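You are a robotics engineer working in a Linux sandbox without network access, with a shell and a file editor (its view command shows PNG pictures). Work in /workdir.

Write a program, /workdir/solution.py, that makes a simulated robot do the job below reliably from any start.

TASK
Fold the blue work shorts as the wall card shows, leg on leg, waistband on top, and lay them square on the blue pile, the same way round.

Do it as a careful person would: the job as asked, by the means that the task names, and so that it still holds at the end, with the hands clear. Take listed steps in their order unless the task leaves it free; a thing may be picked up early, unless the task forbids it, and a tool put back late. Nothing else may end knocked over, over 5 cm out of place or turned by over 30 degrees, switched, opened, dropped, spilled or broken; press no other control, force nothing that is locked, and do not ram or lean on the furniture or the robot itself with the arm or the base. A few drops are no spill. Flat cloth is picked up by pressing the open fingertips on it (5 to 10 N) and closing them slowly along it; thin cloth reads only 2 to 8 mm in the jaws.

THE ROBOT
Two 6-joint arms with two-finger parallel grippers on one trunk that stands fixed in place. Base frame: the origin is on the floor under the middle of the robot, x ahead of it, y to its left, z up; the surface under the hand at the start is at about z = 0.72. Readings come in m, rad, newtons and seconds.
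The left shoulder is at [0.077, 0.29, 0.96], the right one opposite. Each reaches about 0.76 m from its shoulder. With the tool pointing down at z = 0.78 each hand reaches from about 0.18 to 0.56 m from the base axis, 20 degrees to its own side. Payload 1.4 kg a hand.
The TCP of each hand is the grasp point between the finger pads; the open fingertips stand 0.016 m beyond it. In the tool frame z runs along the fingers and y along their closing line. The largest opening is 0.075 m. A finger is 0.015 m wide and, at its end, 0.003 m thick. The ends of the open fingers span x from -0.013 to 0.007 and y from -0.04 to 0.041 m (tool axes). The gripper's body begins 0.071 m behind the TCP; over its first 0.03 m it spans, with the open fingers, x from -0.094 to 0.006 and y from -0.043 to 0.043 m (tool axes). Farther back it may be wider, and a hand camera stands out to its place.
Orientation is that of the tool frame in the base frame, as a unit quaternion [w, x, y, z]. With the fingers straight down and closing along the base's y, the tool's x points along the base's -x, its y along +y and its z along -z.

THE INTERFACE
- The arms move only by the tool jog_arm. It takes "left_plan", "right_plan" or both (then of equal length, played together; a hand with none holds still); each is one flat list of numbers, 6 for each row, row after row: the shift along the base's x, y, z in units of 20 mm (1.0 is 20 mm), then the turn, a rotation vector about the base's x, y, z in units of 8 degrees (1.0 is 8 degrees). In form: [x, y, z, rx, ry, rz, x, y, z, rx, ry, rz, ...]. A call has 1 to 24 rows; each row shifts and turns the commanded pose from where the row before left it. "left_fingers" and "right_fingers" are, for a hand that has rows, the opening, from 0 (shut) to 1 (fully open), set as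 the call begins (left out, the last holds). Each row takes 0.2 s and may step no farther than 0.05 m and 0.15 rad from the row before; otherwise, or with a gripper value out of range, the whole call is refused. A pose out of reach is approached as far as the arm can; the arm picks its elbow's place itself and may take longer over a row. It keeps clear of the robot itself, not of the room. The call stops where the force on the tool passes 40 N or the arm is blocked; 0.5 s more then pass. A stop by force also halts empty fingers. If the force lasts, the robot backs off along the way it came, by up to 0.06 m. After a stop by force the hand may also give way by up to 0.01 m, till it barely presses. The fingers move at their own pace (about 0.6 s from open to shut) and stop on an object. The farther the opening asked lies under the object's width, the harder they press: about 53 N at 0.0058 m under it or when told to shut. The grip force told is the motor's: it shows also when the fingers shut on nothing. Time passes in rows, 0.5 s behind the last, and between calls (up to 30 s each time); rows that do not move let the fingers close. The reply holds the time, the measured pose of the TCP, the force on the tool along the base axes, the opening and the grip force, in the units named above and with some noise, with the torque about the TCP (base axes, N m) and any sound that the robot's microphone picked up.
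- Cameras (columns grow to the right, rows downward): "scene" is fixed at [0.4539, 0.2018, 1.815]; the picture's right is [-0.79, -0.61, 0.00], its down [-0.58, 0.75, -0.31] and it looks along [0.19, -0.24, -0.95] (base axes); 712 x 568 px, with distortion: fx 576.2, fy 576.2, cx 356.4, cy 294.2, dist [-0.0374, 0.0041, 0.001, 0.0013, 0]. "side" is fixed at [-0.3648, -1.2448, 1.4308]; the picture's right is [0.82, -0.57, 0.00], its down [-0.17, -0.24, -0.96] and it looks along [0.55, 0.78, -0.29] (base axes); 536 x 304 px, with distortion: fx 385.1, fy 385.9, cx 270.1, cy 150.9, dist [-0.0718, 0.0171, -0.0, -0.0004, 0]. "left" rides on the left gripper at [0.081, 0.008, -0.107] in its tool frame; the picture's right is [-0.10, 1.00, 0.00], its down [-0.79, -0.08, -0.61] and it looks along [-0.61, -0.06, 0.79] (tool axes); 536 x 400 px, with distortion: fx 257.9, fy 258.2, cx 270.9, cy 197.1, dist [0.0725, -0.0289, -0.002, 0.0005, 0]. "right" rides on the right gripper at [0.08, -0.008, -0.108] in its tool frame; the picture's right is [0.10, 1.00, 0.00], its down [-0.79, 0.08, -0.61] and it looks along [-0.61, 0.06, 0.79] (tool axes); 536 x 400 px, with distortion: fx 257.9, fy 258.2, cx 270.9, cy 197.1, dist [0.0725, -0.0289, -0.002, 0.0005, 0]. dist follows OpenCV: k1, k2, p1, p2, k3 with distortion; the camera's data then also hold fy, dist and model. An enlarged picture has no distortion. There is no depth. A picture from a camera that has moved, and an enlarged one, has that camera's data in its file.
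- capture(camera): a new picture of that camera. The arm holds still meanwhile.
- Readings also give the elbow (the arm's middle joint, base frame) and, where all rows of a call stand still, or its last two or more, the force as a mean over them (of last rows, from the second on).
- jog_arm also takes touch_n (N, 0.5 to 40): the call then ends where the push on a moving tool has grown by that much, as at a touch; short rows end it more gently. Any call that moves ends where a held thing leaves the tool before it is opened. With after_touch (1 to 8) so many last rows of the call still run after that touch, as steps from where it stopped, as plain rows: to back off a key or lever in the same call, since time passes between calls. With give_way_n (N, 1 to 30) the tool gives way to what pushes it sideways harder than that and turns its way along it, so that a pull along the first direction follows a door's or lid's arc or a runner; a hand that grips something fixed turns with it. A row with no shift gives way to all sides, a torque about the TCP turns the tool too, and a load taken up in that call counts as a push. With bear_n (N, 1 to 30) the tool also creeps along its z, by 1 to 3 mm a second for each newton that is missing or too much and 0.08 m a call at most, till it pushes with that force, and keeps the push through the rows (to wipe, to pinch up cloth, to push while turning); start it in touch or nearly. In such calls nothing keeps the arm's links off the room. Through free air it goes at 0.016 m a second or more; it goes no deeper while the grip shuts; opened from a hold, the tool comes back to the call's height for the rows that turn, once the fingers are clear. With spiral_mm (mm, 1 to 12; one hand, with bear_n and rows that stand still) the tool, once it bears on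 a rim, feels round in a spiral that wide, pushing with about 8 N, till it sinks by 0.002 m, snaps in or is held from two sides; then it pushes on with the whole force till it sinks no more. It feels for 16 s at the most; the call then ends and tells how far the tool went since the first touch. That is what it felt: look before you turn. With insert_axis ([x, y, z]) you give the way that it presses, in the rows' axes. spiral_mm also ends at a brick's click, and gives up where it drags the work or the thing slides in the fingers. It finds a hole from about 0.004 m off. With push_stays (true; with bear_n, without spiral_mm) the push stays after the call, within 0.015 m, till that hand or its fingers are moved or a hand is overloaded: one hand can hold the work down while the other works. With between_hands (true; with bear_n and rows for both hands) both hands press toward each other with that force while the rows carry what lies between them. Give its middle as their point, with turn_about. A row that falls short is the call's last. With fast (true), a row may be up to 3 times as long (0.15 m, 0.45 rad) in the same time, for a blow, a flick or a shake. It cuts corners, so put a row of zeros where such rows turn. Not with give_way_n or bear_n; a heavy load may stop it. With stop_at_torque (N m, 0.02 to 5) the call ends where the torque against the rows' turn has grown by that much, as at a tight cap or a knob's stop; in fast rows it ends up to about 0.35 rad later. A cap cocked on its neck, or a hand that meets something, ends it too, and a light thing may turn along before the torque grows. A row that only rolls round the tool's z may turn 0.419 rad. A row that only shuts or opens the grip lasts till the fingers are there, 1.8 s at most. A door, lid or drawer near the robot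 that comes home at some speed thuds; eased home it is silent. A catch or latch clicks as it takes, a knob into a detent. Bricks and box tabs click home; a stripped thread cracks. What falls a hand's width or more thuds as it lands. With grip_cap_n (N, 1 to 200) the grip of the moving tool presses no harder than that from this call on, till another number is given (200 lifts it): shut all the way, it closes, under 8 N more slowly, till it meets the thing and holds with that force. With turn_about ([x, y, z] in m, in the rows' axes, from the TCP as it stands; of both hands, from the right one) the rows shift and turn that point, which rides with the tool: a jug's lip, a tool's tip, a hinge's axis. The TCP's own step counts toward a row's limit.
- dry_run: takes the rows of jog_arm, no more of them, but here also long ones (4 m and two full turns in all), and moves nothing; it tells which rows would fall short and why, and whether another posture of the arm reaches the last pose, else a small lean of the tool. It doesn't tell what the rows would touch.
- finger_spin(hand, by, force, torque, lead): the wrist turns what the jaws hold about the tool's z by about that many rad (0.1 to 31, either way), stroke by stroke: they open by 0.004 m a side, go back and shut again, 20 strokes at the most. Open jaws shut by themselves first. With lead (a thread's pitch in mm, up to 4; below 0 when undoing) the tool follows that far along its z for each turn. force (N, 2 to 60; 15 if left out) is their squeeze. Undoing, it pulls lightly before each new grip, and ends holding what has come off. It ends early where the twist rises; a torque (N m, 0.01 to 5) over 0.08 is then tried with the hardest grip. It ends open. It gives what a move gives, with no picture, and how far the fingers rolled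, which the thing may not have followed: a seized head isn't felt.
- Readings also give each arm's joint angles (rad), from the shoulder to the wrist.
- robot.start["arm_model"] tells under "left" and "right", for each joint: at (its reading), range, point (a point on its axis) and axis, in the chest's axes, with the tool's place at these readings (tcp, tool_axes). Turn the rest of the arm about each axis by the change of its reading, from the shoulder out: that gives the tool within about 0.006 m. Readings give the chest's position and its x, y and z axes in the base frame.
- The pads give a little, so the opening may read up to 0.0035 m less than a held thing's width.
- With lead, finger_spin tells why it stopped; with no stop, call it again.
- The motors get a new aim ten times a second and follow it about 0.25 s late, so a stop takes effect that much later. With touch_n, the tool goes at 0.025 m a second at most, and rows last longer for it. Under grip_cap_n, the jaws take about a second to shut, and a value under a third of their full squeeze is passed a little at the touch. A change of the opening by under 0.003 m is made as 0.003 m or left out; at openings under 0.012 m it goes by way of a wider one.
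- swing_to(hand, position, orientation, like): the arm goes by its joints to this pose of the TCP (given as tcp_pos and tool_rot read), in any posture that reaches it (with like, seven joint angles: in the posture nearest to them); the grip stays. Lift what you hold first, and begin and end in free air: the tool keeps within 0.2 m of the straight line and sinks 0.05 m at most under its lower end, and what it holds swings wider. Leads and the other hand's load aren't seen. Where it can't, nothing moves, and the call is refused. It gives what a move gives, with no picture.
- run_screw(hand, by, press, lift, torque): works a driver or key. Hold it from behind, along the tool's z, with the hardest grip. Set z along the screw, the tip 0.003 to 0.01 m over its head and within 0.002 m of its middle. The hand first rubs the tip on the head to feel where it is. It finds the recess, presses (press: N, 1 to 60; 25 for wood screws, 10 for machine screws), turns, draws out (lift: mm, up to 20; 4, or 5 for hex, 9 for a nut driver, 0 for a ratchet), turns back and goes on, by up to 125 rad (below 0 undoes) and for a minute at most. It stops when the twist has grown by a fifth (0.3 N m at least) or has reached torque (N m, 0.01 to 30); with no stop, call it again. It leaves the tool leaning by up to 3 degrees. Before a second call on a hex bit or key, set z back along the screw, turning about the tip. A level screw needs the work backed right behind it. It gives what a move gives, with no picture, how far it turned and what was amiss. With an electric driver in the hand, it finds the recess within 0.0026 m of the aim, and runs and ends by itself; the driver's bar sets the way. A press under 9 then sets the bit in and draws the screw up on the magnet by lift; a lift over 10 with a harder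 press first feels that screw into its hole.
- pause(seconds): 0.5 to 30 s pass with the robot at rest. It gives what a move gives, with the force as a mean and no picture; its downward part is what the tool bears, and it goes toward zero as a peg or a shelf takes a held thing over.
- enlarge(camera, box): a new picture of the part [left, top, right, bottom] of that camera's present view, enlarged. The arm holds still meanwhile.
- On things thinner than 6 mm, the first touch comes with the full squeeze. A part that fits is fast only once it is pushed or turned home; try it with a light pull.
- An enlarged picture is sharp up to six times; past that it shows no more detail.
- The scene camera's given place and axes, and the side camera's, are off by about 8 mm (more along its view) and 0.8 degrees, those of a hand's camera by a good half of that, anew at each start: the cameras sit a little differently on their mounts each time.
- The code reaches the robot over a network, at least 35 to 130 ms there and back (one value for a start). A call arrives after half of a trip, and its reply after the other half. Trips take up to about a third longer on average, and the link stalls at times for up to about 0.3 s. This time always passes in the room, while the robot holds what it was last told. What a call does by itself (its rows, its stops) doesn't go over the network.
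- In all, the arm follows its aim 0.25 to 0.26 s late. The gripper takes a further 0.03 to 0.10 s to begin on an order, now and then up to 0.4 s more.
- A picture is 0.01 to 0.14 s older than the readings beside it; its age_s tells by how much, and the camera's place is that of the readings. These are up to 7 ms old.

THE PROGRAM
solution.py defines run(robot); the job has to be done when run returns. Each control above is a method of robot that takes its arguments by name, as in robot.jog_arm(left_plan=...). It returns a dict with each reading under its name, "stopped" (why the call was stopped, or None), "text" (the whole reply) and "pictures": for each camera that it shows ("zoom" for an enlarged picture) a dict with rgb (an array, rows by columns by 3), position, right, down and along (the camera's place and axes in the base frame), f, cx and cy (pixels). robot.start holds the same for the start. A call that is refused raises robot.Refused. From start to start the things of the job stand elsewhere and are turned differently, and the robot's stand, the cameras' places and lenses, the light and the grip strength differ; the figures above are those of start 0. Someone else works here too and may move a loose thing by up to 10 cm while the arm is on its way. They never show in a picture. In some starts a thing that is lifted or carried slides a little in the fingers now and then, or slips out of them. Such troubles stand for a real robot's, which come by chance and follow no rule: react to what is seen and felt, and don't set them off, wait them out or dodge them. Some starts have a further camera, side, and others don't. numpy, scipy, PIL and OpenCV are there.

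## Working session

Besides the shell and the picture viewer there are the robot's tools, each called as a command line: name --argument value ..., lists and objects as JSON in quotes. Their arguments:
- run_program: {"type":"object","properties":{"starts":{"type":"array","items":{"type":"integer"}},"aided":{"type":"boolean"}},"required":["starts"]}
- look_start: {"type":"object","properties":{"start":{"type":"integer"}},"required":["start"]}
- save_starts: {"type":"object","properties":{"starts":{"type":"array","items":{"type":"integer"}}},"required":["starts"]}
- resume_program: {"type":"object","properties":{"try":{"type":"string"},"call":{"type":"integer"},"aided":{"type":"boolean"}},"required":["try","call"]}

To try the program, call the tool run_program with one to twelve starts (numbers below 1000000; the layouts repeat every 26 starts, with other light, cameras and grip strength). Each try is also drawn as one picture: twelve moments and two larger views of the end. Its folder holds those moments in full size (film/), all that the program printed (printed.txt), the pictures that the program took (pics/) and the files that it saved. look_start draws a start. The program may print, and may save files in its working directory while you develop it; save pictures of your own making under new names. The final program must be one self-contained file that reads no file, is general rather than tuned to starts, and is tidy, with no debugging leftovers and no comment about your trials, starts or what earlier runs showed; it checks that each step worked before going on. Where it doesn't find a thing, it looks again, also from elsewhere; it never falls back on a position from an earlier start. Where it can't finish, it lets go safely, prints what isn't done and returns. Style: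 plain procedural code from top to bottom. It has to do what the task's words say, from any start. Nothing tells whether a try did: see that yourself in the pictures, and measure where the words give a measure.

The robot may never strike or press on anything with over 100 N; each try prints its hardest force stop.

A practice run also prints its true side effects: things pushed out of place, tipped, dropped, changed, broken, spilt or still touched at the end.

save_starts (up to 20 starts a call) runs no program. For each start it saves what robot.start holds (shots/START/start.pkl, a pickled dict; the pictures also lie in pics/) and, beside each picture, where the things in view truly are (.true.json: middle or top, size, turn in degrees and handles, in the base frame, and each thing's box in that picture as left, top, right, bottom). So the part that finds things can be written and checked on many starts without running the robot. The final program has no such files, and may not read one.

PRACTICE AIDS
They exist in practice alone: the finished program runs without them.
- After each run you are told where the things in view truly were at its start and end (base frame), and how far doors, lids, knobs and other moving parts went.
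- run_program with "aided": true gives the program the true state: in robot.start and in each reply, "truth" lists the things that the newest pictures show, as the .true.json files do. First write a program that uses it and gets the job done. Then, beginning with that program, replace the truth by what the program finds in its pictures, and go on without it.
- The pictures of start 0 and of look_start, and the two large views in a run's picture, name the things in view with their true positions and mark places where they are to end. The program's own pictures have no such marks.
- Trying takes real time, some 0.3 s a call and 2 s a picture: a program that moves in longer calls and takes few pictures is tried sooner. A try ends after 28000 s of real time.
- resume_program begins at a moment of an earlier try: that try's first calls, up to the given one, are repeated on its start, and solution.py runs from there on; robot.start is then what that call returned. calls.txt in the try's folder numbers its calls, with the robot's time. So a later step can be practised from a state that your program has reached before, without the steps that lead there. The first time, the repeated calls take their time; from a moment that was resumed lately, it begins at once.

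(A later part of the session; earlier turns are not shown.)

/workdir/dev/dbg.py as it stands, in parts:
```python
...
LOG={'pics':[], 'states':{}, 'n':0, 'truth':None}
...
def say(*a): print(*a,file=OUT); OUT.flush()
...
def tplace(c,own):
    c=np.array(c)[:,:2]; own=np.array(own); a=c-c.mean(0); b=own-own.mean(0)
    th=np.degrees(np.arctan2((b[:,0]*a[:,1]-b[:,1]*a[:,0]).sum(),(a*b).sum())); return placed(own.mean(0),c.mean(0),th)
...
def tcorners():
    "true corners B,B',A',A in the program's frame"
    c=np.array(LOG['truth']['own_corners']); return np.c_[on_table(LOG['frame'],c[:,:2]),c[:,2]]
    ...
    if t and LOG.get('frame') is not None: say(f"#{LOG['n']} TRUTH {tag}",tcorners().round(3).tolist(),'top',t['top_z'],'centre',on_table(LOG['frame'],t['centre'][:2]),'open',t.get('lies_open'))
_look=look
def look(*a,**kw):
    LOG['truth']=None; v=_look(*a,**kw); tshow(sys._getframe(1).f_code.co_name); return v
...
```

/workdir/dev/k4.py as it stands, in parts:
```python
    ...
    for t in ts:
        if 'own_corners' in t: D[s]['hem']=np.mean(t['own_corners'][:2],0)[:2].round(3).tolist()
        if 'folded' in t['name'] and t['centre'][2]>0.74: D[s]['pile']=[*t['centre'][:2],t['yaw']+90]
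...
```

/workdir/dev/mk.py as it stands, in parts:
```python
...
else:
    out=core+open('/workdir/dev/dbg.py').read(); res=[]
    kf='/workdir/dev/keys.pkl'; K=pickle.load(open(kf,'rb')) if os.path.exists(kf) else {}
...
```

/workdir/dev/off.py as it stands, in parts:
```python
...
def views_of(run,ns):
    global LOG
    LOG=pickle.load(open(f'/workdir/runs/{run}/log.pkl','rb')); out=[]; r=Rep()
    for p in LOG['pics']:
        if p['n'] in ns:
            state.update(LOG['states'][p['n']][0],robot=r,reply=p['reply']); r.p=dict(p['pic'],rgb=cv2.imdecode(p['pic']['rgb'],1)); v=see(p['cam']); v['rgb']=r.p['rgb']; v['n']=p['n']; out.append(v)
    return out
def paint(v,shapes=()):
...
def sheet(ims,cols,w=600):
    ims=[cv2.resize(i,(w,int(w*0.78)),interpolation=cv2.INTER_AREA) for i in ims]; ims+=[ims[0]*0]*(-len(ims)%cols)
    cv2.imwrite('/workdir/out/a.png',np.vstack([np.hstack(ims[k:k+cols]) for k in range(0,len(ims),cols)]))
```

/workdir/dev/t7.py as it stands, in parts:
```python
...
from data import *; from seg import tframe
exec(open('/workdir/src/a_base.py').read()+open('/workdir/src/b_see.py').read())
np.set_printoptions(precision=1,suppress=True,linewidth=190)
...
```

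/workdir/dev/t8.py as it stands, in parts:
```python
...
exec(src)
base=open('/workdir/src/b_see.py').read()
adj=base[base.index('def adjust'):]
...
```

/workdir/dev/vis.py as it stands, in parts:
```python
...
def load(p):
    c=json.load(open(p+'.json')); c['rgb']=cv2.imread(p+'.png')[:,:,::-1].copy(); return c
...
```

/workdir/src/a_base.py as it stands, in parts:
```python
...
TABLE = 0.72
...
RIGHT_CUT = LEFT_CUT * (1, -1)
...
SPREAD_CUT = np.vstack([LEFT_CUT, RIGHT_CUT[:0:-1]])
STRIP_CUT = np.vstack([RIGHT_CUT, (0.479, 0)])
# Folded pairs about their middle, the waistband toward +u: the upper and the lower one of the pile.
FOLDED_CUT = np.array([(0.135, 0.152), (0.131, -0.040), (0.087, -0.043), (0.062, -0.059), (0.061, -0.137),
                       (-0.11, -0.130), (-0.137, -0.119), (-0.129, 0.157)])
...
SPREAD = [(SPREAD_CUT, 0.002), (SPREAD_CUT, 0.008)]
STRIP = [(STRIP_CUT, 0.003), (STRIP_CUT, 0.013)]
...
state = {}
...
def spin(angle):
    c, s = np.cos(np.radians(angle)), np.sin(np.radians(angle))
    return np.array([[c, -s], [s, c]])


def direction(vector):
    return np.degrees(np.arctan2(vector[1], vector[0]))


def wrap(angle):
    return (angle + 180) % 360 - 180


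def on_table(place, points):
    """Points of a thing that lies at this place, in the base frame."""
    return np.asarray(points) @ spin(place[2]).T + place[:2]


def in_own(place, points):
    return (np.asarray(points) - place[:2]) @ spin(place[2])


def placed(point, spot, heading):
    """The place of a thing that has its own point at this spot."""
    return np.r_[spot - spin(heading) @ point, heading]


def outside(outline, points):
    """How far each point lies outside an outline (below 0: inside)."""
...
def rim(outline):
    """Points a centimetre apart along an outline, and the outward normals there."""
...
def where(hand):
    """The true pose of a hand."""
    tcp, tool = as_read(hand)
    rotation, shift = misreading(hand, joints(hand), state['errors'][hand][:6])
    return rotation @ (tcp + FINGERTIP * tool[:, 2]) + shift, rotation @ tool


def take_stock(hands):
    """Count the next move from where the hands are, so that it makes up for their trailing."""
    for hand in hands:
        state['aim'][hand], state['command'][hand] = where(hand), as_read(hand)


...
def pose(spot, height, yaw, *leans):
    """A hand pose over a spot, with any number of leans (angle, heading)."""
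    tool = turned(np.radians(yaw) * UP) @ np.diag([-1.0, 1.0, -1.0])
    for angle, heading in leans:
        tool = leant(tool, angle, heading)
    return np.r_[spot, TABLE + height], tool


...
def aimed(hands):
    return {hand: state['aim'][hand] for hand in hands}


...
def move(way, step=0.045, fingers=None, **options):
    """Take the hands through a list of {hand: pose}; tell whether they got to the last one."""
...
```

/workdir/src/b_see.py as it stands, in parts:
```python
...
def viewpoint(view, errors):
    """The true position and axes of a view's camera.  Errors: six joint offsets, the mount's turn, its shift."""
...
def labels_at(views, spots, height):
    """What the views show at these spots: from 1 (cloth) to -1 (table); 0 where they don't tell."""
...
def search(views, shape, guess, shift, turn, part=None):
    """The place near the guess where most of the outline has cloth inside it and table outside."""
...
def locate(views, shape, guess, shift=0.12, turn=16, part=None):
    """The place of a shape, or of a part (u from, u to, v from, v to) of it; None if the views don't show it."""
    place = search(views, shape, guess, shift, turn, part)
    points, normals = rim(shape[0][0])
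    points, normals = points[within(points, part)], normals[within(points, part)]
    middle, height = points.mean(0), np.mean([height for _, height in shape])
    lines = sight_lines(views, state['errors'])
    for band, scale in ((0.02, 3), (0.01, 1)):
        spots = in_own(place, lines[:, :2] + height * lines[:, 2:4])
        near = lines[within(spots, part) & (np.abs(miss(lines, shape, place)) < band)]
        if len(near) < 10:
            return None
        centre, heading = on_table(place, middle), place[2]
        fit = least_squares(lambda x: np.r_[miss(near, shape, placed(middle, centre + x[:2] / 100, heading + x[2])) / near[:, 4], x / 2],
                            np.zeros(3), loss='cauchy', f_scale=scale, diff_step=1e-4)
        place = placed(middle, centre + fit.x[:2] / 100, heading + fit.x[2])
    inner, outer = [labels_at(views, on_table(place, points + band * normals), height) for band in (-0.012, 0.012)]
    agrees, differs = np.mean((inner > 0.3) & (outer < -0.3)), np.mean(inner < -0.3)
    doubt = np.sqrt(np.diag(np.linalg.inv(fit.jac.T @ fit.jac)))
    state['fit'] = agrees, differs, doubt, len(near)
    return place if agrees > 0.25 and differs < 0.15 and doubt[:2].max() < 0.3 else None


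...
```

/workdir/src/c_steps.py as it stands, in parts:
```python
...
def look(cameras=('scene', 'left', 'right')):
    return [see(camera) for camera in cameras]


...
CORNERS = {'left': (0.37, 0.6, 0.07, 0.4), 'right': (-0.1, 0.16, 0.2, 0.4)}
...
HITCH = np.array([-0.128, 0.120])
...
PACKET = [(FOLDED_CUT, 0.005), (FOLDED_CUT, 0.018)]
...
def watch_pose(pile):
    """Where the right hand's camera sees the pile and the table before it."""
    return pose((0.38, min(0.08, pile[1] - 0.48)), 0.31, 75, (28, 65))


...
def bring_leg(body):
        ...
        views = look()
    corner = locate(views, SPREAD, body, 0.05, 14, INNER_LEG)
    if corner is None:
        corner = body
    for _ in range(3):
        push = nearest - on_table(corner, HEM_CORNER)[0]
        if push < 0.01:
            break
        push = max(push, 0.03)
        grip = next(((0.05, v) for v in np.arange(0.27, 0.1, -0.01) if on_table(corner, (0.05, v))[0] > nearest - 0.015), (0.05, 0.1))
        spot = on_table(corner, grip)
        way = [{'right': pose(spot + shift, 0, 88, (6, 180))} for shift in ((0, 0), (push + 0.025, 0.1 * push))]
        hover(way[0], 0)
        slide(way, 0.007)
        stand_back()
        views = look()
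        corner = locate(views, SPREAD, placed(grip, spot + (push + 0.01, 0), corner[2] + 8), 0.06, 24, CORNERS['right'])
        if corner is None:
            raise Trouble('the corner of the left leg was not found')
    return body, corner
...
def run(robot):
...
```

View /workdir/out/a.png

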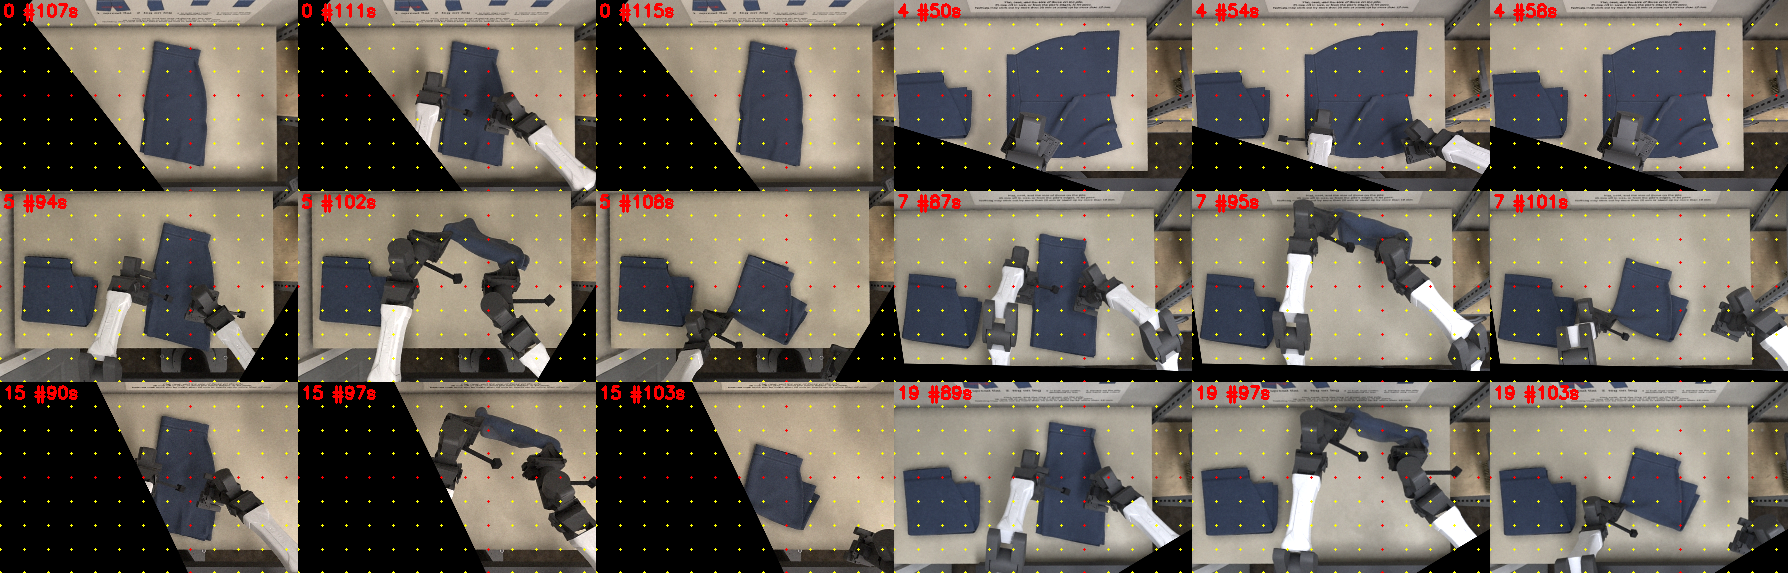

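```bash
cd /workdir && cat > dev/top.py <<'E'
"top.py RUN_startS:n[:shape:x,y,th] ...  calibrated top-down crops with truth corners"
exec(open('/workdir/dev/off.py').read())
def top(v,cx,cy,half=0.3,res=0.0014,z=0.012):
    n=int(2*half/res); g=half-res*np.arange(n); X,Y=np.meshgrid(cx+g,cy+g,indexing='ij'); pos,ax=viewpoint(v,state['errors'])
    a=(np.c_[X.ravel(),Y.ravel(),np.full(X.size,TABLE+z)]-pos)@ax; f=a[:,:2]/np.maximum(a[:,2:],1e-3); r2=(f**2).sum(1,keepdims=True)
    px=f*(1+v['bend'][0]*r2+v['bend'][1]*r2**2)@v['lens'][:2,:2]+v['lens'][:2,2]; px[r2[:,0]>2]=-1; px=px.reshape(n,n,2).astype(np.float32)
    rgb=v['rgb'].astype(float); m=v['labels']>0; k=95/np.median(rgb[m].mean(1)) if m.any() else 1
    im=cv2.remap(np.clip(rgb[:,:,::-1]*k,0,255).astype(np.uint8),px[...,0],px[...,1],cv2.INTER_CUBIC)
    to=lambda p:(int((half-(p[1]-cy))/res),int((half-(p[0]-cx))/res))
    return im,to
def draw(run,n,places=(),centre=None,half=0.3,res=0.0014,z=0.012):
    v=views_of(run,[n])[0]; t=[t for p in LOG['pics'] if abs(p['n']-n)<=2 for t in p['truth'] or [] if 'own_corners' in t]; fr=LOG.get('frame')
    c=centre if centre is not None else on_table(fr,t[0]['centre'][:2])
    im,to=top(v,*c,half,res,z)
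    if t:
        for p,col in zip(on_table(fr,np.array(t[0]['own_corners'])[:,:2]),[(0,255,255),(255,255,0)]*1+[(255,255,0),(0,255,255)]): cv2.circle(im,to(p),3,col,-1)
    for o,pl in places:
        if pl is not None:
            for p in on_table(pl,rim(o)[0]): cv2.circle(im,to(p),1,(0,0,255),-1)
    cv2.putText(im,run.split('start')[1]+' #%d'%n+v['camera'][0],(3,16),0,0.55,(0,0,255),2); return im
def grid(ims,cols):
    ims=ims+[ims[0]*0]*(-len(ims)%cols); cv2.imwrite('/workdir/out/a.png',np.vstack([np.hstack(ims[k:k+cols]) for k in range(0,len(ims),cols)]))
def scenes(run):
    L=pickle.load(open(f'/workdir/runs/{run}/log.pkl','rb')); return [p['n'] for p in L['pics'] if p['cam']=='scene']
def located(run,who):
    import re
    out=[]
    for l in open(f'/workdir/runs/{run}/log.txt'):
        m=re.match(r'#(\d+) locate (\S+) .*guess \[(.*?)\] -> (?:\[(.*?)\]|None)',l)
        if m and m[2]==who: out.append((int(m[1]),np.array((m[4] or m[3]).split(),float)))
    return out
E
python3 - <<'E'
exec(open('/workdir/dev/top.py').read())
ims=[]
for s in (0,5,7,19):
    r=f'025_start{s}'; n,p=located(r,'fold_leg_on_leg')[-1]; ims.append(draw(r,n-2,[(STRIP_CUT,p)]))
for s in (0,5,7,19):
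    r=f'025_start{s}'; n,p=located(r,'turn_strip')[-1]; ims.append(draw(r,n-2,[(STRIP_CUT,p)]))
for s in (15,5,7,19):
    r=f'025_start{s}'; n,p=located(r,'fold_in_half')[-1]; ims.append(draw(r,n-2,[(FOLDED_CUT,p)],half=0.22,res=0.0014*0.22/0.3))
grid(ims,4)
E
grep -h "locate fold_in_half" runs/025*/log.txt; grep -A22 " pinch .* l p" runs/025_start7/log.txt | tail -24 | cut -c1-170
```

```text
#105 locate fold_in_half ['s', 'l', 'r'] guess [  0.467   0.025 -20.   ] -> [  0.445   0.034 -20.619] agree 0.66 differ 0.01 doubt [0.066 0.087 0.355] n 261
#105 locate fold_in_half ['s', 'l', 'r'] guess [  0.467   0.089 -20.   ] -> [  0.447   0.09  -18.008] agree 0.83 differ 0.00 doubt [0.055 0.072 0.316] n 296
#110 locate fold_in_half ['s', 'l', 'r'] guess [  0.469   0.09  -20.   ] -> [  0.424   0.084 -25.507] agree 0.67 differ 0.00 doubt [0.058 0.067 0.288] n 225
#103 locate fold_in_half ['s', 'l', 'r'] guess [  0.466   0.088 -20.   ] -> [  0.444   0.094 -19.508] agree 0.78 differ 0.01 doubt [0.054 0.061 0.327] n 305
#71 stand_back   t=99.0 l p=[0.255 0.263 1.047] e=[ 0.  3. -3.] r=[-0.  1. -0.] z=[ 0.3  -0.15 -0.94] F=[0.3, 0.2, -2.6] w=0.0745
#71 stand_back   t=99.0 r p=[ 0.261 -0.261  1.047] e=[ 6. -1. -3.] r=[-1. -0.  0.] z=[ 0.32  0.12 -0.94] F=[-0.9, 0.5, -2.1] w=0.0745
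#74 TRUTH fold_leg_on_leg [[0.667, -0.156, 0.738], [0.673, -0.165, 0.722], [0.499, 0.288, 0.723], [0.496, 0.288, 0.736]] top 0.747 centre [0.472 0.048] open 0.5
#74 locate fold_leg_on_leg ['s', 'l', 'r'] guess [ 0.353 -0.21  96.716] -> [ 0.357 -0.204 95.121] agree 0.88 differ 0.09 doubt [0.039 0.05  0.139] n 480
#75 hover        t=103.0 l p=[0.377 0.151 0.796] e=[2. 2. 6.] r=[ 0. -1. -0.] z=[ 0.01  0.01 -1.  ] F=[-1.3, 0.1, 0.8] w=0.0
#75 hover        t=103.0 r p=[ 0.58  -0.115  0.796] e=[ 1. -1.  6.] r=[ 0. -0. -0.] z=[ 0.15  0.05 -0.99] F=[4.8, 2.0, 1.1] w=0.0
--
#90 pinch        t=121.5 l p=[0.463 0.172 0.775] e=[1. 3. 5.] r=[ 1. -1. -0.] z=[-0.01 -0.08 -1.  ] F=[0.7, -0.4, 1.3] w=0.0745
#90 pinch        t=121.5 r p=[ 0.423 -0.037  0.776] e=[-1.  1.  6.] r=[ 1. -0. -0.] z=[ 0.07  0.34 -0.94] F=[0.7, 0.4, 0.9] w=0.0745
#91 press        t=123.1 l p=[0.465 0.166 0.725] e=[ 3. -3. 13.] r=[-1. -0.  0.] z=[-0.01 -0.1  -0.99] F=[0.2, 0.7, 6.1] w=0.0745
#91 press        t=123.1 r p=[ 0.424 -0.036  0.728] e=[ 1.  1. 16.] r=[0. 0. 0.] z=[ 0.06  0.34 -0.94] F=[-3.4, -3.8, 8.6] w=0.0745
#92 press        t=123.9 l p=[0.465 0.166 0.725] e=[ 3. -4. 13.] r=[-1. -0.  0.] z=[-0.01 -0.1  -0.99] F=[-2.1, 0.8, 5.1] w=0.0745
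#92 press        t=123.9 r p=[ 0.425 -0.036  0.728] e=[ 1.  1. 16.] r=[1. 0. 0.] z=[ 0.06  0.35 -0.94] F=[-1.8, -1.2, 7.0] w=0.0745
#93 pinch        t=129.7 l p=[0.467 0.162 0.726] e=[ 5. -7. 14.] r=[-2. -1.  0.] z=[-0.01 -0.12 -0.99] F=[-1.1, -0.5, 5.1] w=0.0078
#93 pinch        t=129.7 r p=[ 0.433 -0.03   0.728] e=[ 9.  7. 16.] r=[ 2. -1.  0.] z=[ 0.08  0.36 -0.93] F=[-0.6, -0.1, 5.7] w=0.0086
#94 fold_in_half t=133.3 l p=[0.669 0.141 1.023] e=[ -8.  -2. -17.] r=[ 0.  4. -1.] z=[ 0.74 -0.38 -0.55] F=[-8.1, 0.3, -4.0] w=0.0074
#94 fold_in_half t=133.3 r p=[ 0.6   -0.054  1.029] e=[ -5.   1. -11.] r=[-0.  3.  0.] z=[ 0.86  0.05 -0.51] F=[-3.4, -2.0, -1.4] w=0.0086
#97 TRUTH fold_in_half [[0.551, -0.1, 0.871], [0.577, -0.11, 0.848], [0.596, 0.005, 0.765], [0.643, -0.014, 0.785]] top 1.046 centre [0.635 0.048] open 0.08
#98 fold_in_half t=138.7 l p=[0.387 0.244 0.761] e=[ 1. -4.  1.] r=[-1.  0. -0.] z=[ 0.43 -0.26 -0.86] F=[-0.2, -1.5, 0.4] w=0.007
#98 fold_in_half t=138.7 r p=[0.317 0.051 0.764] e=[ 3. -0.  4.] r=[0. 0. 0.] z=[ 0.56  0.17 -0.81] F=[1.2, 2.2, -0.3] w=0.0082
#99 fold_in_half t=139.7 r p=[0.315 0.051 0.762] e=[ 1. -0.  2.] r=[0. 0. 0.] z=[ 0.56  0.17 -0.81] F=[0.2, -0.2, 0.9] w=0.0452
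#100 fold_in_half t=142.5 r p=[ 0.3   -0.151  0.998] e=[-0. -1. -2.] r=[-0.  0.  0.] z=[ 0.17  0.29 -0.94] F=[0.5, -0.7, -0.8] w=0.0452
#103 TRUTH fold_in_half [[0.412, -0.044, 0.721], [0.454, -0.055, 0.727], [0.585, 0.023, 0.723], [0.576, 0.025, 0.743]] top 0.786 centre [0.442 0.124] open 0.31
#103 locate fold_in_half ['s', 'l', 'r'] guess [  0.466   0.088 -20.   ] -> [  0.444   0.094 -19.508] agree 0.78 differ 0.01 doubt [0.054 0.061 0.327] n 305
```

View /workdir/out/a.png

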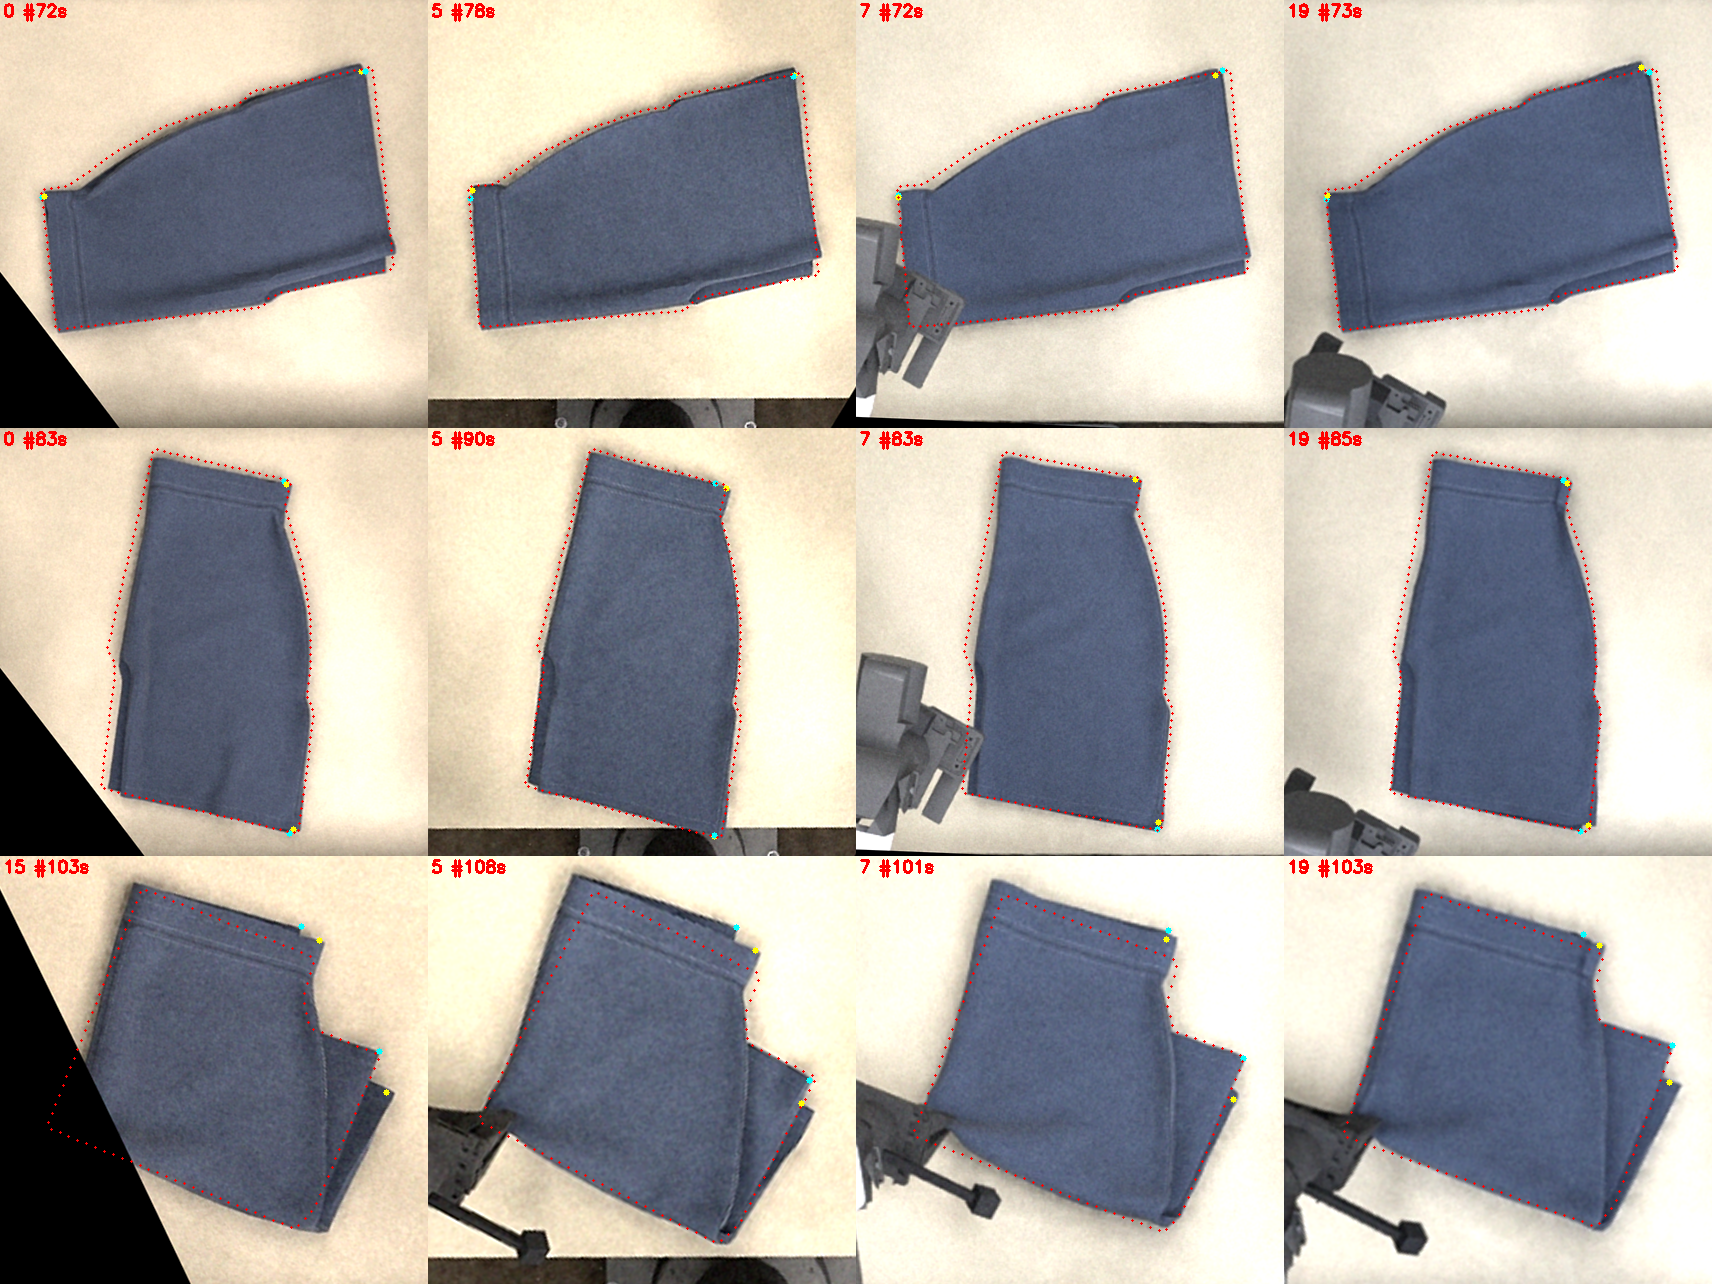

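```bash
cd /workdir && python3 - <<'E'
exec(open('/workdir/dev/off.py').read())
V=views_of('025_start4',[54,55,56]); g=np.array([0.484,-0.143,89.7])
p=search(V,SPREAD,g,0.06,14,CORNERS['left']); print(p,locate(V,SPREAD,g,0.06,14,CORNERS['left']),state['fit'])
ims=[paint(v,[(SPREAD,p)]) for v in V]
V=views_of('025_start0',[95,96,97]); p=np.array([0.276,0.253,-12.9]); ims+=[paint(v,[(STRIP,p)]) for v in V]
sheet(ims,3)
E
```

```text
[ 0.478 -0.149 87.7  ] None (np.float64(0.6), np.float64(0.28), array([0.062, 0.061, 0.455]), 68)
```

View /workdir/out/a.png

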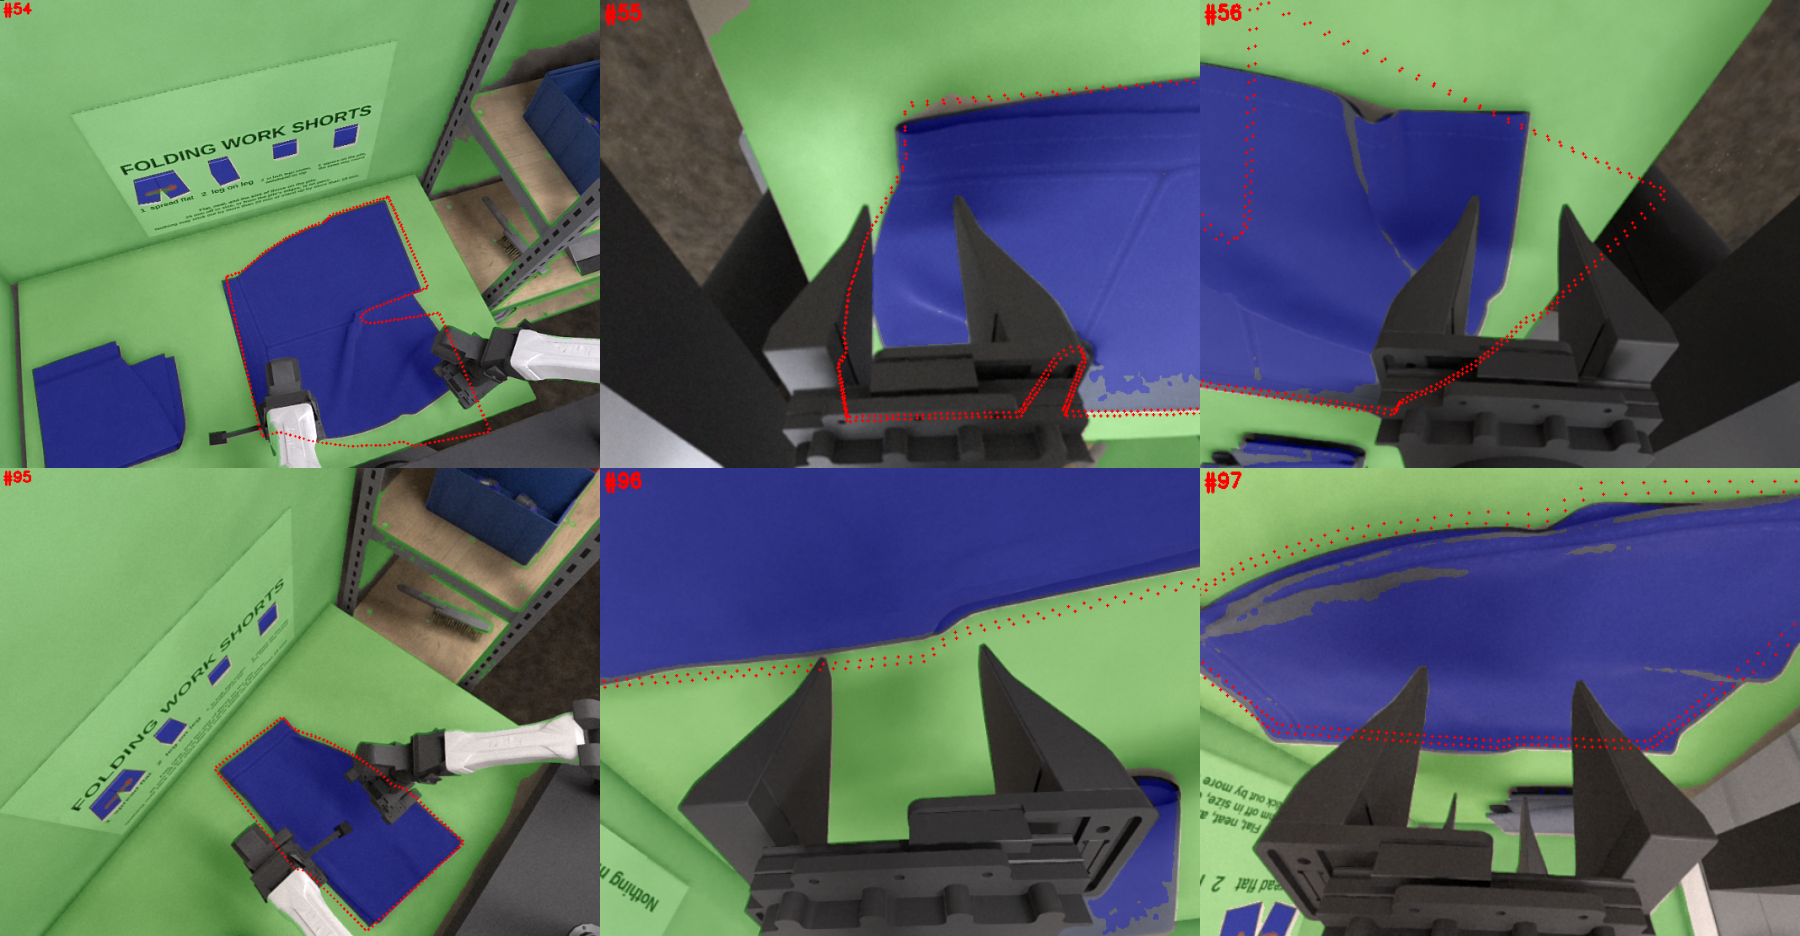

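```bash
cd /workdir && python3 - <<'E'
p='src/a_base.py'; s=open(p).read()
s=s.replace("STRIP_CUT = np.vstack([RIGHT_CUT, (0.479, 0)])","STRIP_CUT = np.vstack([(0.189, -0.009), (0.17, -0.023), (0, -0.039), RIGHT_CUT[4:], (0.479, -0.005)])")
open(p,'w').write(s)
p='src/b_see.py'; s=open(p).read()
s=s.replace("""    inner, outer = [labels_at(views, on_table(place, points + band * normals), height) for band in (-0.012, 0.012)]
    agrees, differs = np.mean((inner > 0.3) & (outer < -0.3)), np.mean(inner < -0.3)
""","""    deep, inner, outer = [labels_at(views, on_table(place, points + band * normals), height) for band in (-0.025, -0.012, 0.012)]
    agrees, differs = np.mean((inner > 0.3) & (outer < -0.3)), np.mean((deep < -0.3) & (inner < -0.3))
""")
open(p,'w').write(s)
p='src/c_steps.py'; s=open(p).read()
s=s.replace("        push = max(push, 0.03)\n","        push = max(push, 0.04)\n").replace("(push + 0.025, 0.1 * push)","(push + 0.015, 0.1 * push)")
open(p,'w').write(s)
p='dev/dbg.py'; s=open(p).read()
s=s.replace("_look=look\n","""PK=np.array([(0.135,0.152),(0.131,-0.040),(0.061,-0.137)])
def tpacket():
    t=LOG['truth']
    if not t or LOG.get('frame') is None: return
    c=tcorners(); pts=np.array([on_table(LOG['frame'],t['neck'][:2]),c[2,:2],c[1,:2]]); pl=tplace(pts,PK); P=state['pile']
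    say(f"#{LOG['n']} PACKET {pl} rel {np.r_[in_own(P,pl[:2])*1e3,pl[2]-P[2]].round(1)} neck,A',B' off {((in_own(P,pts)-PK)*1e3).round().tolist()} A,B {(in_own(P,c[[3,0],:2])*1e3).round().tolist()} top {t['top_z']}"); return pl
_look=look
""")
open(p,'w').write(s)
E
cat > dev/x3.py <<'E'
def trail(path,heading,line=140,L=0.24):
    hs=[heading]
    for d in np.diff(path,axis=0): hs.append(hs[-1]+np.degrees(np.linalg.norm(d)/L*np.sin(np.radians(direction(d)-hs[-1]-line))))
    return np.array(hs)
def bez(a,b,c,d,n=24):
    s=np.linspace(0,1,n+1)[:,None]; return (1-s)**3*a+3*s*(1-s)**2*b+3*s*s*(1-s)*c+s**3*d
def plan(h0,th0,goal,thg,wall):
    D=np.linalg.norm(goal-h0)
    def path(x): return bez(h0,h0+(goal-h0)/3+x[:2]*D,goal-(goal-h0)/3+x[2:]*D,goal)
    def cost(x):
        p=path(x); hs=trail(p,th0); far=np.array([on_table(placed(HITCH,q,a),FOLDED_CUT)[:,0].max() for q,a in zip(p,hs)])
        d=np.diff(p,axis=0); steer=wrap(np.degrees(np.arctan2(d[:,1],d[:,0]))-hs[:-1]-140)
        return np.r_[hs[-1]-thg,2*x,0.01*steer,0.1*np.maximum(np.abs(steer)-65,0),100*np.maximum(far-wall,0),200*np.maximum(p[:,1]-goal[1],0)]
    x=least_squares(cost,np.zeros(4)).x; return path(x)
def towing(spot,heading,z,lean,tilt): return {'left':pose(spot,z,heading+90,(tilt,heading+90),(lean,heading))}
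def entry():
    take_stock(['left']); P=state['pile']; goal=on_table(P,HITCH); h0=where('left')[0][:2]
    path=plan(h0,-20,goal,P[2],state['home'][0]+0.56); hs=trail(path,-20)
    move([{'right':watch_pose(P)}])
    for k in range(4,25,4):
        move([towing(path[i],hs[i],np.interp(i,[0,3,20,24],[0.04,0.085,0.085,0.06]),np.interp(i,[0,24],[30,20]),np.interp(i,[0,12,20],[-5,20,30])) for i in range(k-3,k+1)],step=0.03)
        v=look(); say('PRED',path[k],hs[k]); tpacket(); locate(v,PACKET,placed(HITCH,where('left')[0][:2],hs[k]),0.05,20)
    move([aimed(['left'])],fingers=0.6)
    move([towing(goal+spin(P[2])@(-0.02,-0.02),P[2],0.10,10,25),towing(goal+spin(P[2])@(0,-0.1),P[2],0.2,0,15),{'left':pose((0.26,P[1]-0.1),0.31,35,(18,30))}])
    look(); tpacket()
E
python3 dev/mk.py dev dev/x3.py 025_start19:105 025_start5:110 025_start7:103 025_start15:105
```

```text
(no output)
```

resume_program --try "025_start19" --call 105 --aided true

```text
start 19: the program ran to its end; ended at 165 s after 30 calls; force stops 0; side effects: none; picture: runs/026_start19/film.png
truly, at the start (base frame, m): blue work shorts middle [0.434, 0.077, 0.723], its own corners (two of the hem, then the upper outer ends) [[0.202, 0.398, 0.726], [0.191, -0.236, 0.726], [0.672, -0.126, 0.727], [0.679, 0.267, 0.731]], the middle of its top edge [0.676, 0.073, 0.722], 100% lying open; folded blue work shorts middle [0.406, 0.598, 0.744], turned -85.0 degrees; folded blue work shorts middle [0.387, 0.597, 0.728], turned -87.0 degrees
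truly, at the end (base frame, m): blue work shorts middle [0.417, 0.649, 0.759], its own corners (two of the hem, then the upper outer ends) [[0.544, 0.503, 0.737], [0.558, 0.541, 0.745], [0.57, 0.674, 0.737], [0.575, 0.655, 0.75]], the middle of its top edge [0.495, 0.825, 0.737], 32% lying open; folded blue work shorts middle [0.405, 0.598, 0.744], turned -84.0 degrees; folded blue work shorts middle [0.387, 0.597, 0.728], turned -87.0 degrees
truly, parts that move: door lever turns from 0 (shut) to 40 (open) degrees: -0 at the start, -0 to -0 on the way, -0 at the end
```

```bash
cd /workdir; grep "PRED\|PACKET\|locate\|entry .* l p" runs/026_start19/log.txt | cut -c1-200; python3 - <<'E'
exec(open('/workdir/dev/top.py').read())
r='026_start19'; ims=[]
for n in scenes(r):
    views_of(r,[n]); ims.append(draw(r,n,[(FOLDED_CUT,state['pile'])],centre=(0.48,0.48),half=0.4,res=0.0018))
grid(ims,4)
E
```

```text
#107 entry        t=146.9 l p=[0.473 0.362 0.801] e=[-6. -2. -4.] r=[-0.  1.  0.] z=[ 0.34 -0.32 -0.88] F=[1.9, -1.1, -1.9] w=0.0068
PRED [0.48  0.365] -49.313215509027984
#110 PACKET [  0.451   0.215 -47.895] rel [   7.5 -384.4  -53.1] neck,A',B' off [[70.0, -557.0], [-61.0, -470.0], [-137.0, -378.0]] A,B [[50.0, -517.0], [-105.0, -492.0]] top 0.816
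#110 locate entry ['s', 'l', 'r'] guess [  0.466   0.187 -49.313] -> [  0.452   0.215 -49.486] agree 0.66 differ 0.00 doubt [0.069 0.067 0.304] n 185
#111 entry        t=149.8 l p=[0.545 0.473 0.801] e=[-7. -4. -4.] r=[-1.  2.  0.] z=[ 0.35 -0.31 -0.88] F=[5.1, 3.6, -1.1] w=0.0068
PRED [0.552 0.477] -63.69734568909902
#114 PACKET [  0.494   0.328 -57.979] rel [  60.5 -275.4  -63.2] neck,A',B' off [[117.0, -482.0], [-32.0, -370.0], [-106.0, -253.0]] A,B [[80.0, -413.0], [-70.0, -361.0]] top 0.814
#114 locate entry ['s', 'l', 'r'] guess [  0.494   0.305 -63.697] -> [  0.495   0.329 -60.718] agree 0.59 differ 0.00 doubt [0.067 0.059 0.331] n 218
#115 entry        t=152.0 l p=[0.577 0.565 0.799] e=[-8. -8. -6.] r=[-2.  2.  0.] z=[ 0.6  -0.16 -0.78] F=[5.6, 2.3, -0.4] w=0.0068
PRED [0.585 0.574] -65.35258459748955
#118 PACKET [  0.553   0.41  -47.025] rel [ 127.  -199.3  -52.3] neck,A',B' off [[190.0, -369.0], [59.0, -283.0], [-15.0, -195.0]] A,B [[172.0, -331.0], [14.0, -310.0]] top 0.815
#118 locate entry ['s', 'l', 'r'] guess [  0.521   0.399 -65.353] -> [  0.554   0.412 -48.757] agree 0.46 differ 0.00 doubt [0.081 0.07  0.334] n 168
#119 entry        t=154.2 l p=[0.559 0.639 0.798] e=[-3. -9. -7.] r=[-2.  1. -1.] z=[ 0.64 -0.02 -0.77] F=[-8.3, -9.1, -0.3] w=0.0068
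PRED [0.562 0.649] -55.833757527909285
#122 PACKET [  0.581   0.481 -29.82 ] rel [ 161.8 -130.8  -35.1] neck,A',B' off [[221.0, -241.0], [128.0, -191.0], [63.0, -144.0]] A,B [[243.0, -244.0], [83.0, -273.0]] top 0.814
#122 locate entry ['s', 'l', 'r'] guess [  0.531   0.466 -55.834] -> [  0.585   0.483 -33.333] agree 0.49 differ 0.00 doubt [0.075 0.062 0.365] n 130
#123 entry        t=156.6 l p=[0.467 0.686 0.798] e=[ 4. -9. -7.] r=[-2. -0. -2.] z=[ 0.55  0.21 -0.81] F=[-1.8, -4.0, 0.2] w=0.0068
PRED [0.463 0.695] -32.478945414661
#126 PACKET [ 0.558  0.554 -3.26 ] rel [145.3 -56.6  -8.5] neck,A',B' off [[165.0, -85.0], [146.0, -63.0], [118.0, -69.0]] A,B [[269.0, -122.0], [139.0, -221.0]] top 0.814
#126 locate entry ['s', 'l', 'r'] guess [  0.51    0.516 -32.479] -> [ 0.558  0.555 -5.464] agree 0.53 differ 0.00 doubt [0.079 0.089 0.389] n 109
#127 entry        t=159.3 l p=[0.285 0.703 0.781] e=[15. -1.  1.] r=[-1. -2. -2.] z=[ 0.3   0.51 -0.81] F=[3.4, 2.3, -0.3] w=0.0068
PRED [0.27  0.705] 4.98149762758114
#130 PACKET [ 0.443  0.637 27.481] rel [38.2 36.5 22.2] neck,A',B' off [[-25.0, 67.0], [40.0, 101.0], [85.0, 67.0]] A,B [[174.0, 42.0], [129.0, -106.0]] top 0.799
#130 locate entry ['s', 'l', 'r'] guess [0.423 0.595 4.981] -> [0.399 0.59  5.308] agree 0.44 differ 0.00 doubt [0.041 0.111 0.259] n 141
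#131 entry        t=160.7 l p=[0.273 0.707 0.778] e=[ 4.  3. -2.] r=[ 0. -0. -0.] z=[ 0.25  0.52 -0.81] F=[0.2, -0.1, -0.6] w=0.0445
#132 entry        t=164.2 l p=[0.258 0.5   1.024] e=[-2.  3. -6.] r=[0. 0. 1.] z=[ 0.26  0.16 -0.95] F=[1.3, 2.0, -0.2] w=0.0445
#135 PACKET [ 0.443  0.637 27.481] rel [38.2 36.5 22.2] neck,A',B' off [[-25.0, 67.0], [40.0, 101.0], [85.0, 67.0]] A,B [[174.0, 42.0], [129.0, -106.0]] top 0.789
```

View /workdir/out/a.png

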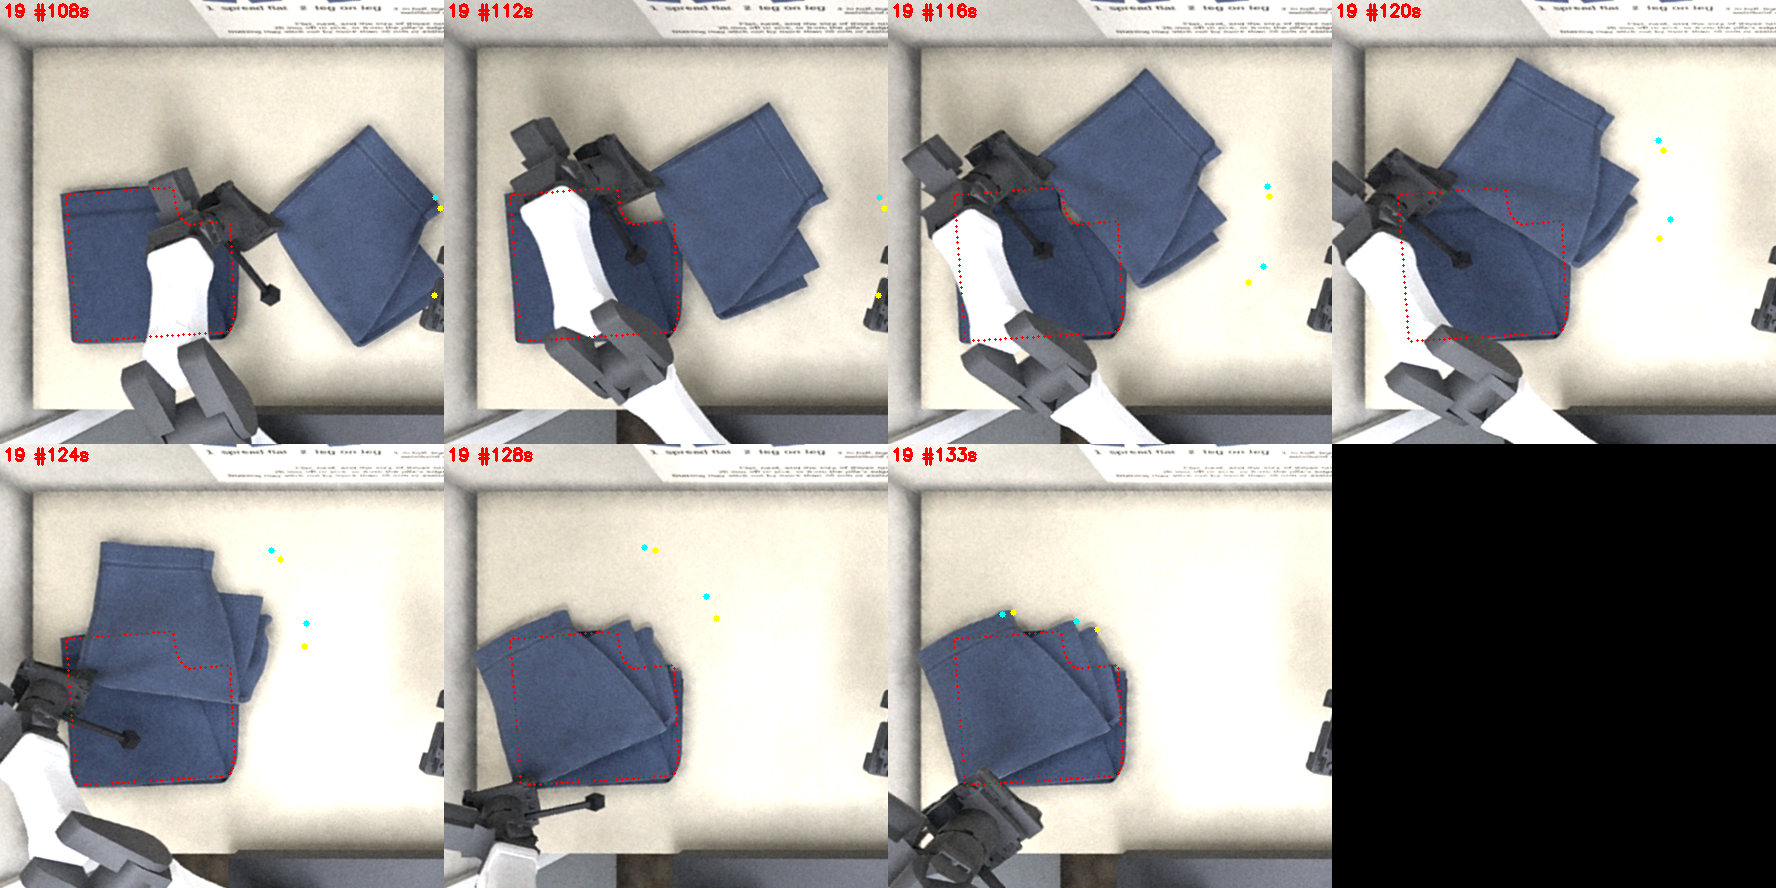

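```bash
cd /workdir && python3 - <<'E'
import json,glob
for f in glob.glob('shots/8/pics/*scene*.true.json'):
    for t in json.load(open(f)) if isinstance(json.load(open(f)),list) else json.load(open(f)).get('things',[]):
        if 'folded' in t['name']: print(t)
E
cat > dev/k6.py <<'E'
exec(open('/workdir/dev/off.py').read())
from scipy.optimize import minimize_scalar
exec(open('/workdir/dev/x3.py').read().split('def towing')[0])
G=np.stack(np.meshgrid(np.arange(-.14,.14,.015),np.arange(-.14,.16,.015)),-1).reshape(-1,2); G=G[outside(FOLDED_CUT,G)<0]
LEGS=np.array([(-.135,.15),(.065,.115),(.061,-.137),(-.135,-.125)]); WAIST=np.array([(-.135,.155),(.135,.152),(.131,-.04),(.09,-.04),(0,-.1),(-.135,-.125)])
WT=1.*(outside(LEGS,G)<0)+1.*(outside(WAIST,G)<0)
def sim(path,h,r0,mu,edge=0,k=0):
    "path in the pile's frame"
    hs=[h]; dist=np.linalg.norm(G-HITCH,axis=1); w0=WT*np.clip((dist-r0)/0.06+0.5,0,1)
    for a,b in zip(path[:-1],path[1:]):
        n=int(np.linalg.norm(b-a)/0.008)+1
        for i in range(n):
            p=a+(b-a)*(i+.5)/n; d=(b-a)/n; R=(G-HITCH)@spin(h).T; o=outside(FOLDED_CUT,p+R)
            w=w0*(1+(mu-1)*np.clip(0.5-o/0.03,0,1)+edge*np.exp(-(o/0.02)**2))
            f=lambda om: (w*np.hypot(d[0]-om*R[:,1],d[1]+om*R[:,0])).sum()
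            h+=np.degrees(minimize_scalar(f,bounds=(-.1,.1),method='bounded',options=dict(xatol=2e-5)).x)
        hs.append(h)
    return np.array(hs)
if __name__=='__main__':
    P=np.array([0.406,0.598,5.2]); H=in_own(P,[(0.387,0.246),(0.473,0.362),(0.545,0.473),(0.577,0.565),(0.559,0.639),(0.467,0.686),(0.285,0.703)]); T=[-23,-53.1,-63.2,-52.3,-35.1,-8.5,22.2]
    print(H,T)
    for r0 in(0.05,0.1,0.15):
        for mu,e in((1,0),(3,0),(6,0),(1,5),(3,5),(1,15)): print(r0,mu,e,sim(H,T[0],r0,mu,e).round())
E
python3 dev/k6.py
```

```text
[[-0.051 -0.349]
 [ 0.045 -0.241]
 [ 0.127 -0.137]
 [ 0.167 -0.048]
 [ 0.156  0.027]
 [ 0.069  0.082]
 [-0.111  0.116]] [-23, -53.1, -63.2, -52.3, -35.1, -8.5, 22.2]
0.05 1 0 [-23. -55. -70. -70. -60. -34.   5.]
0.05 3 0 [-23. -55. -70. -70. -56. -29.  12.]
0.05 6 0 [-23. -55. -70. -69. -54. -24.  16.]
0.05 1 5 [-23. -55. -70. -68. -53. -26.   9.]
0.05 3 5 [-23. -55. -70. -67. -52. -23.  13.]
0.05 1 15 [-23. -55. -70. -65. -48. -19.  13.]
0.1 1 0 [-23. -54. -69. -70. -59. -34.   4.]
0.1 3 0 [-23. -54. -69. -69. -56. -29.  11.]
0.1 6 0 [-23. -54. -69. -69. -54. -25.  15.]
0.1 1 5 [-23. -54. -69. -67. -53. -26.   9.]
0.1 3 5 [-23. -54. -69. -67. -52. -24.  12.]
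0.1 1 15 [-23. -54. -69. -65. -48. -20.  12.]
0.15 1 0 [-23. -53. -68. -69. -59. -35.   3.]
0.15 3 0 [-23. -53. -68. -68. -56. -30.   9.]
0.15 6 0 [-23. -53. -68. -68. -54. -27.  13.]
0.15 1 5 [-23. -53. -68. -67. -54. -28.   7.]
0.15 3 5 [-23. -53. -68. -67. -53. -26.  10.]
0.15 1 15 [-23. -53. -68. -65. -50. -23.  11.]
```

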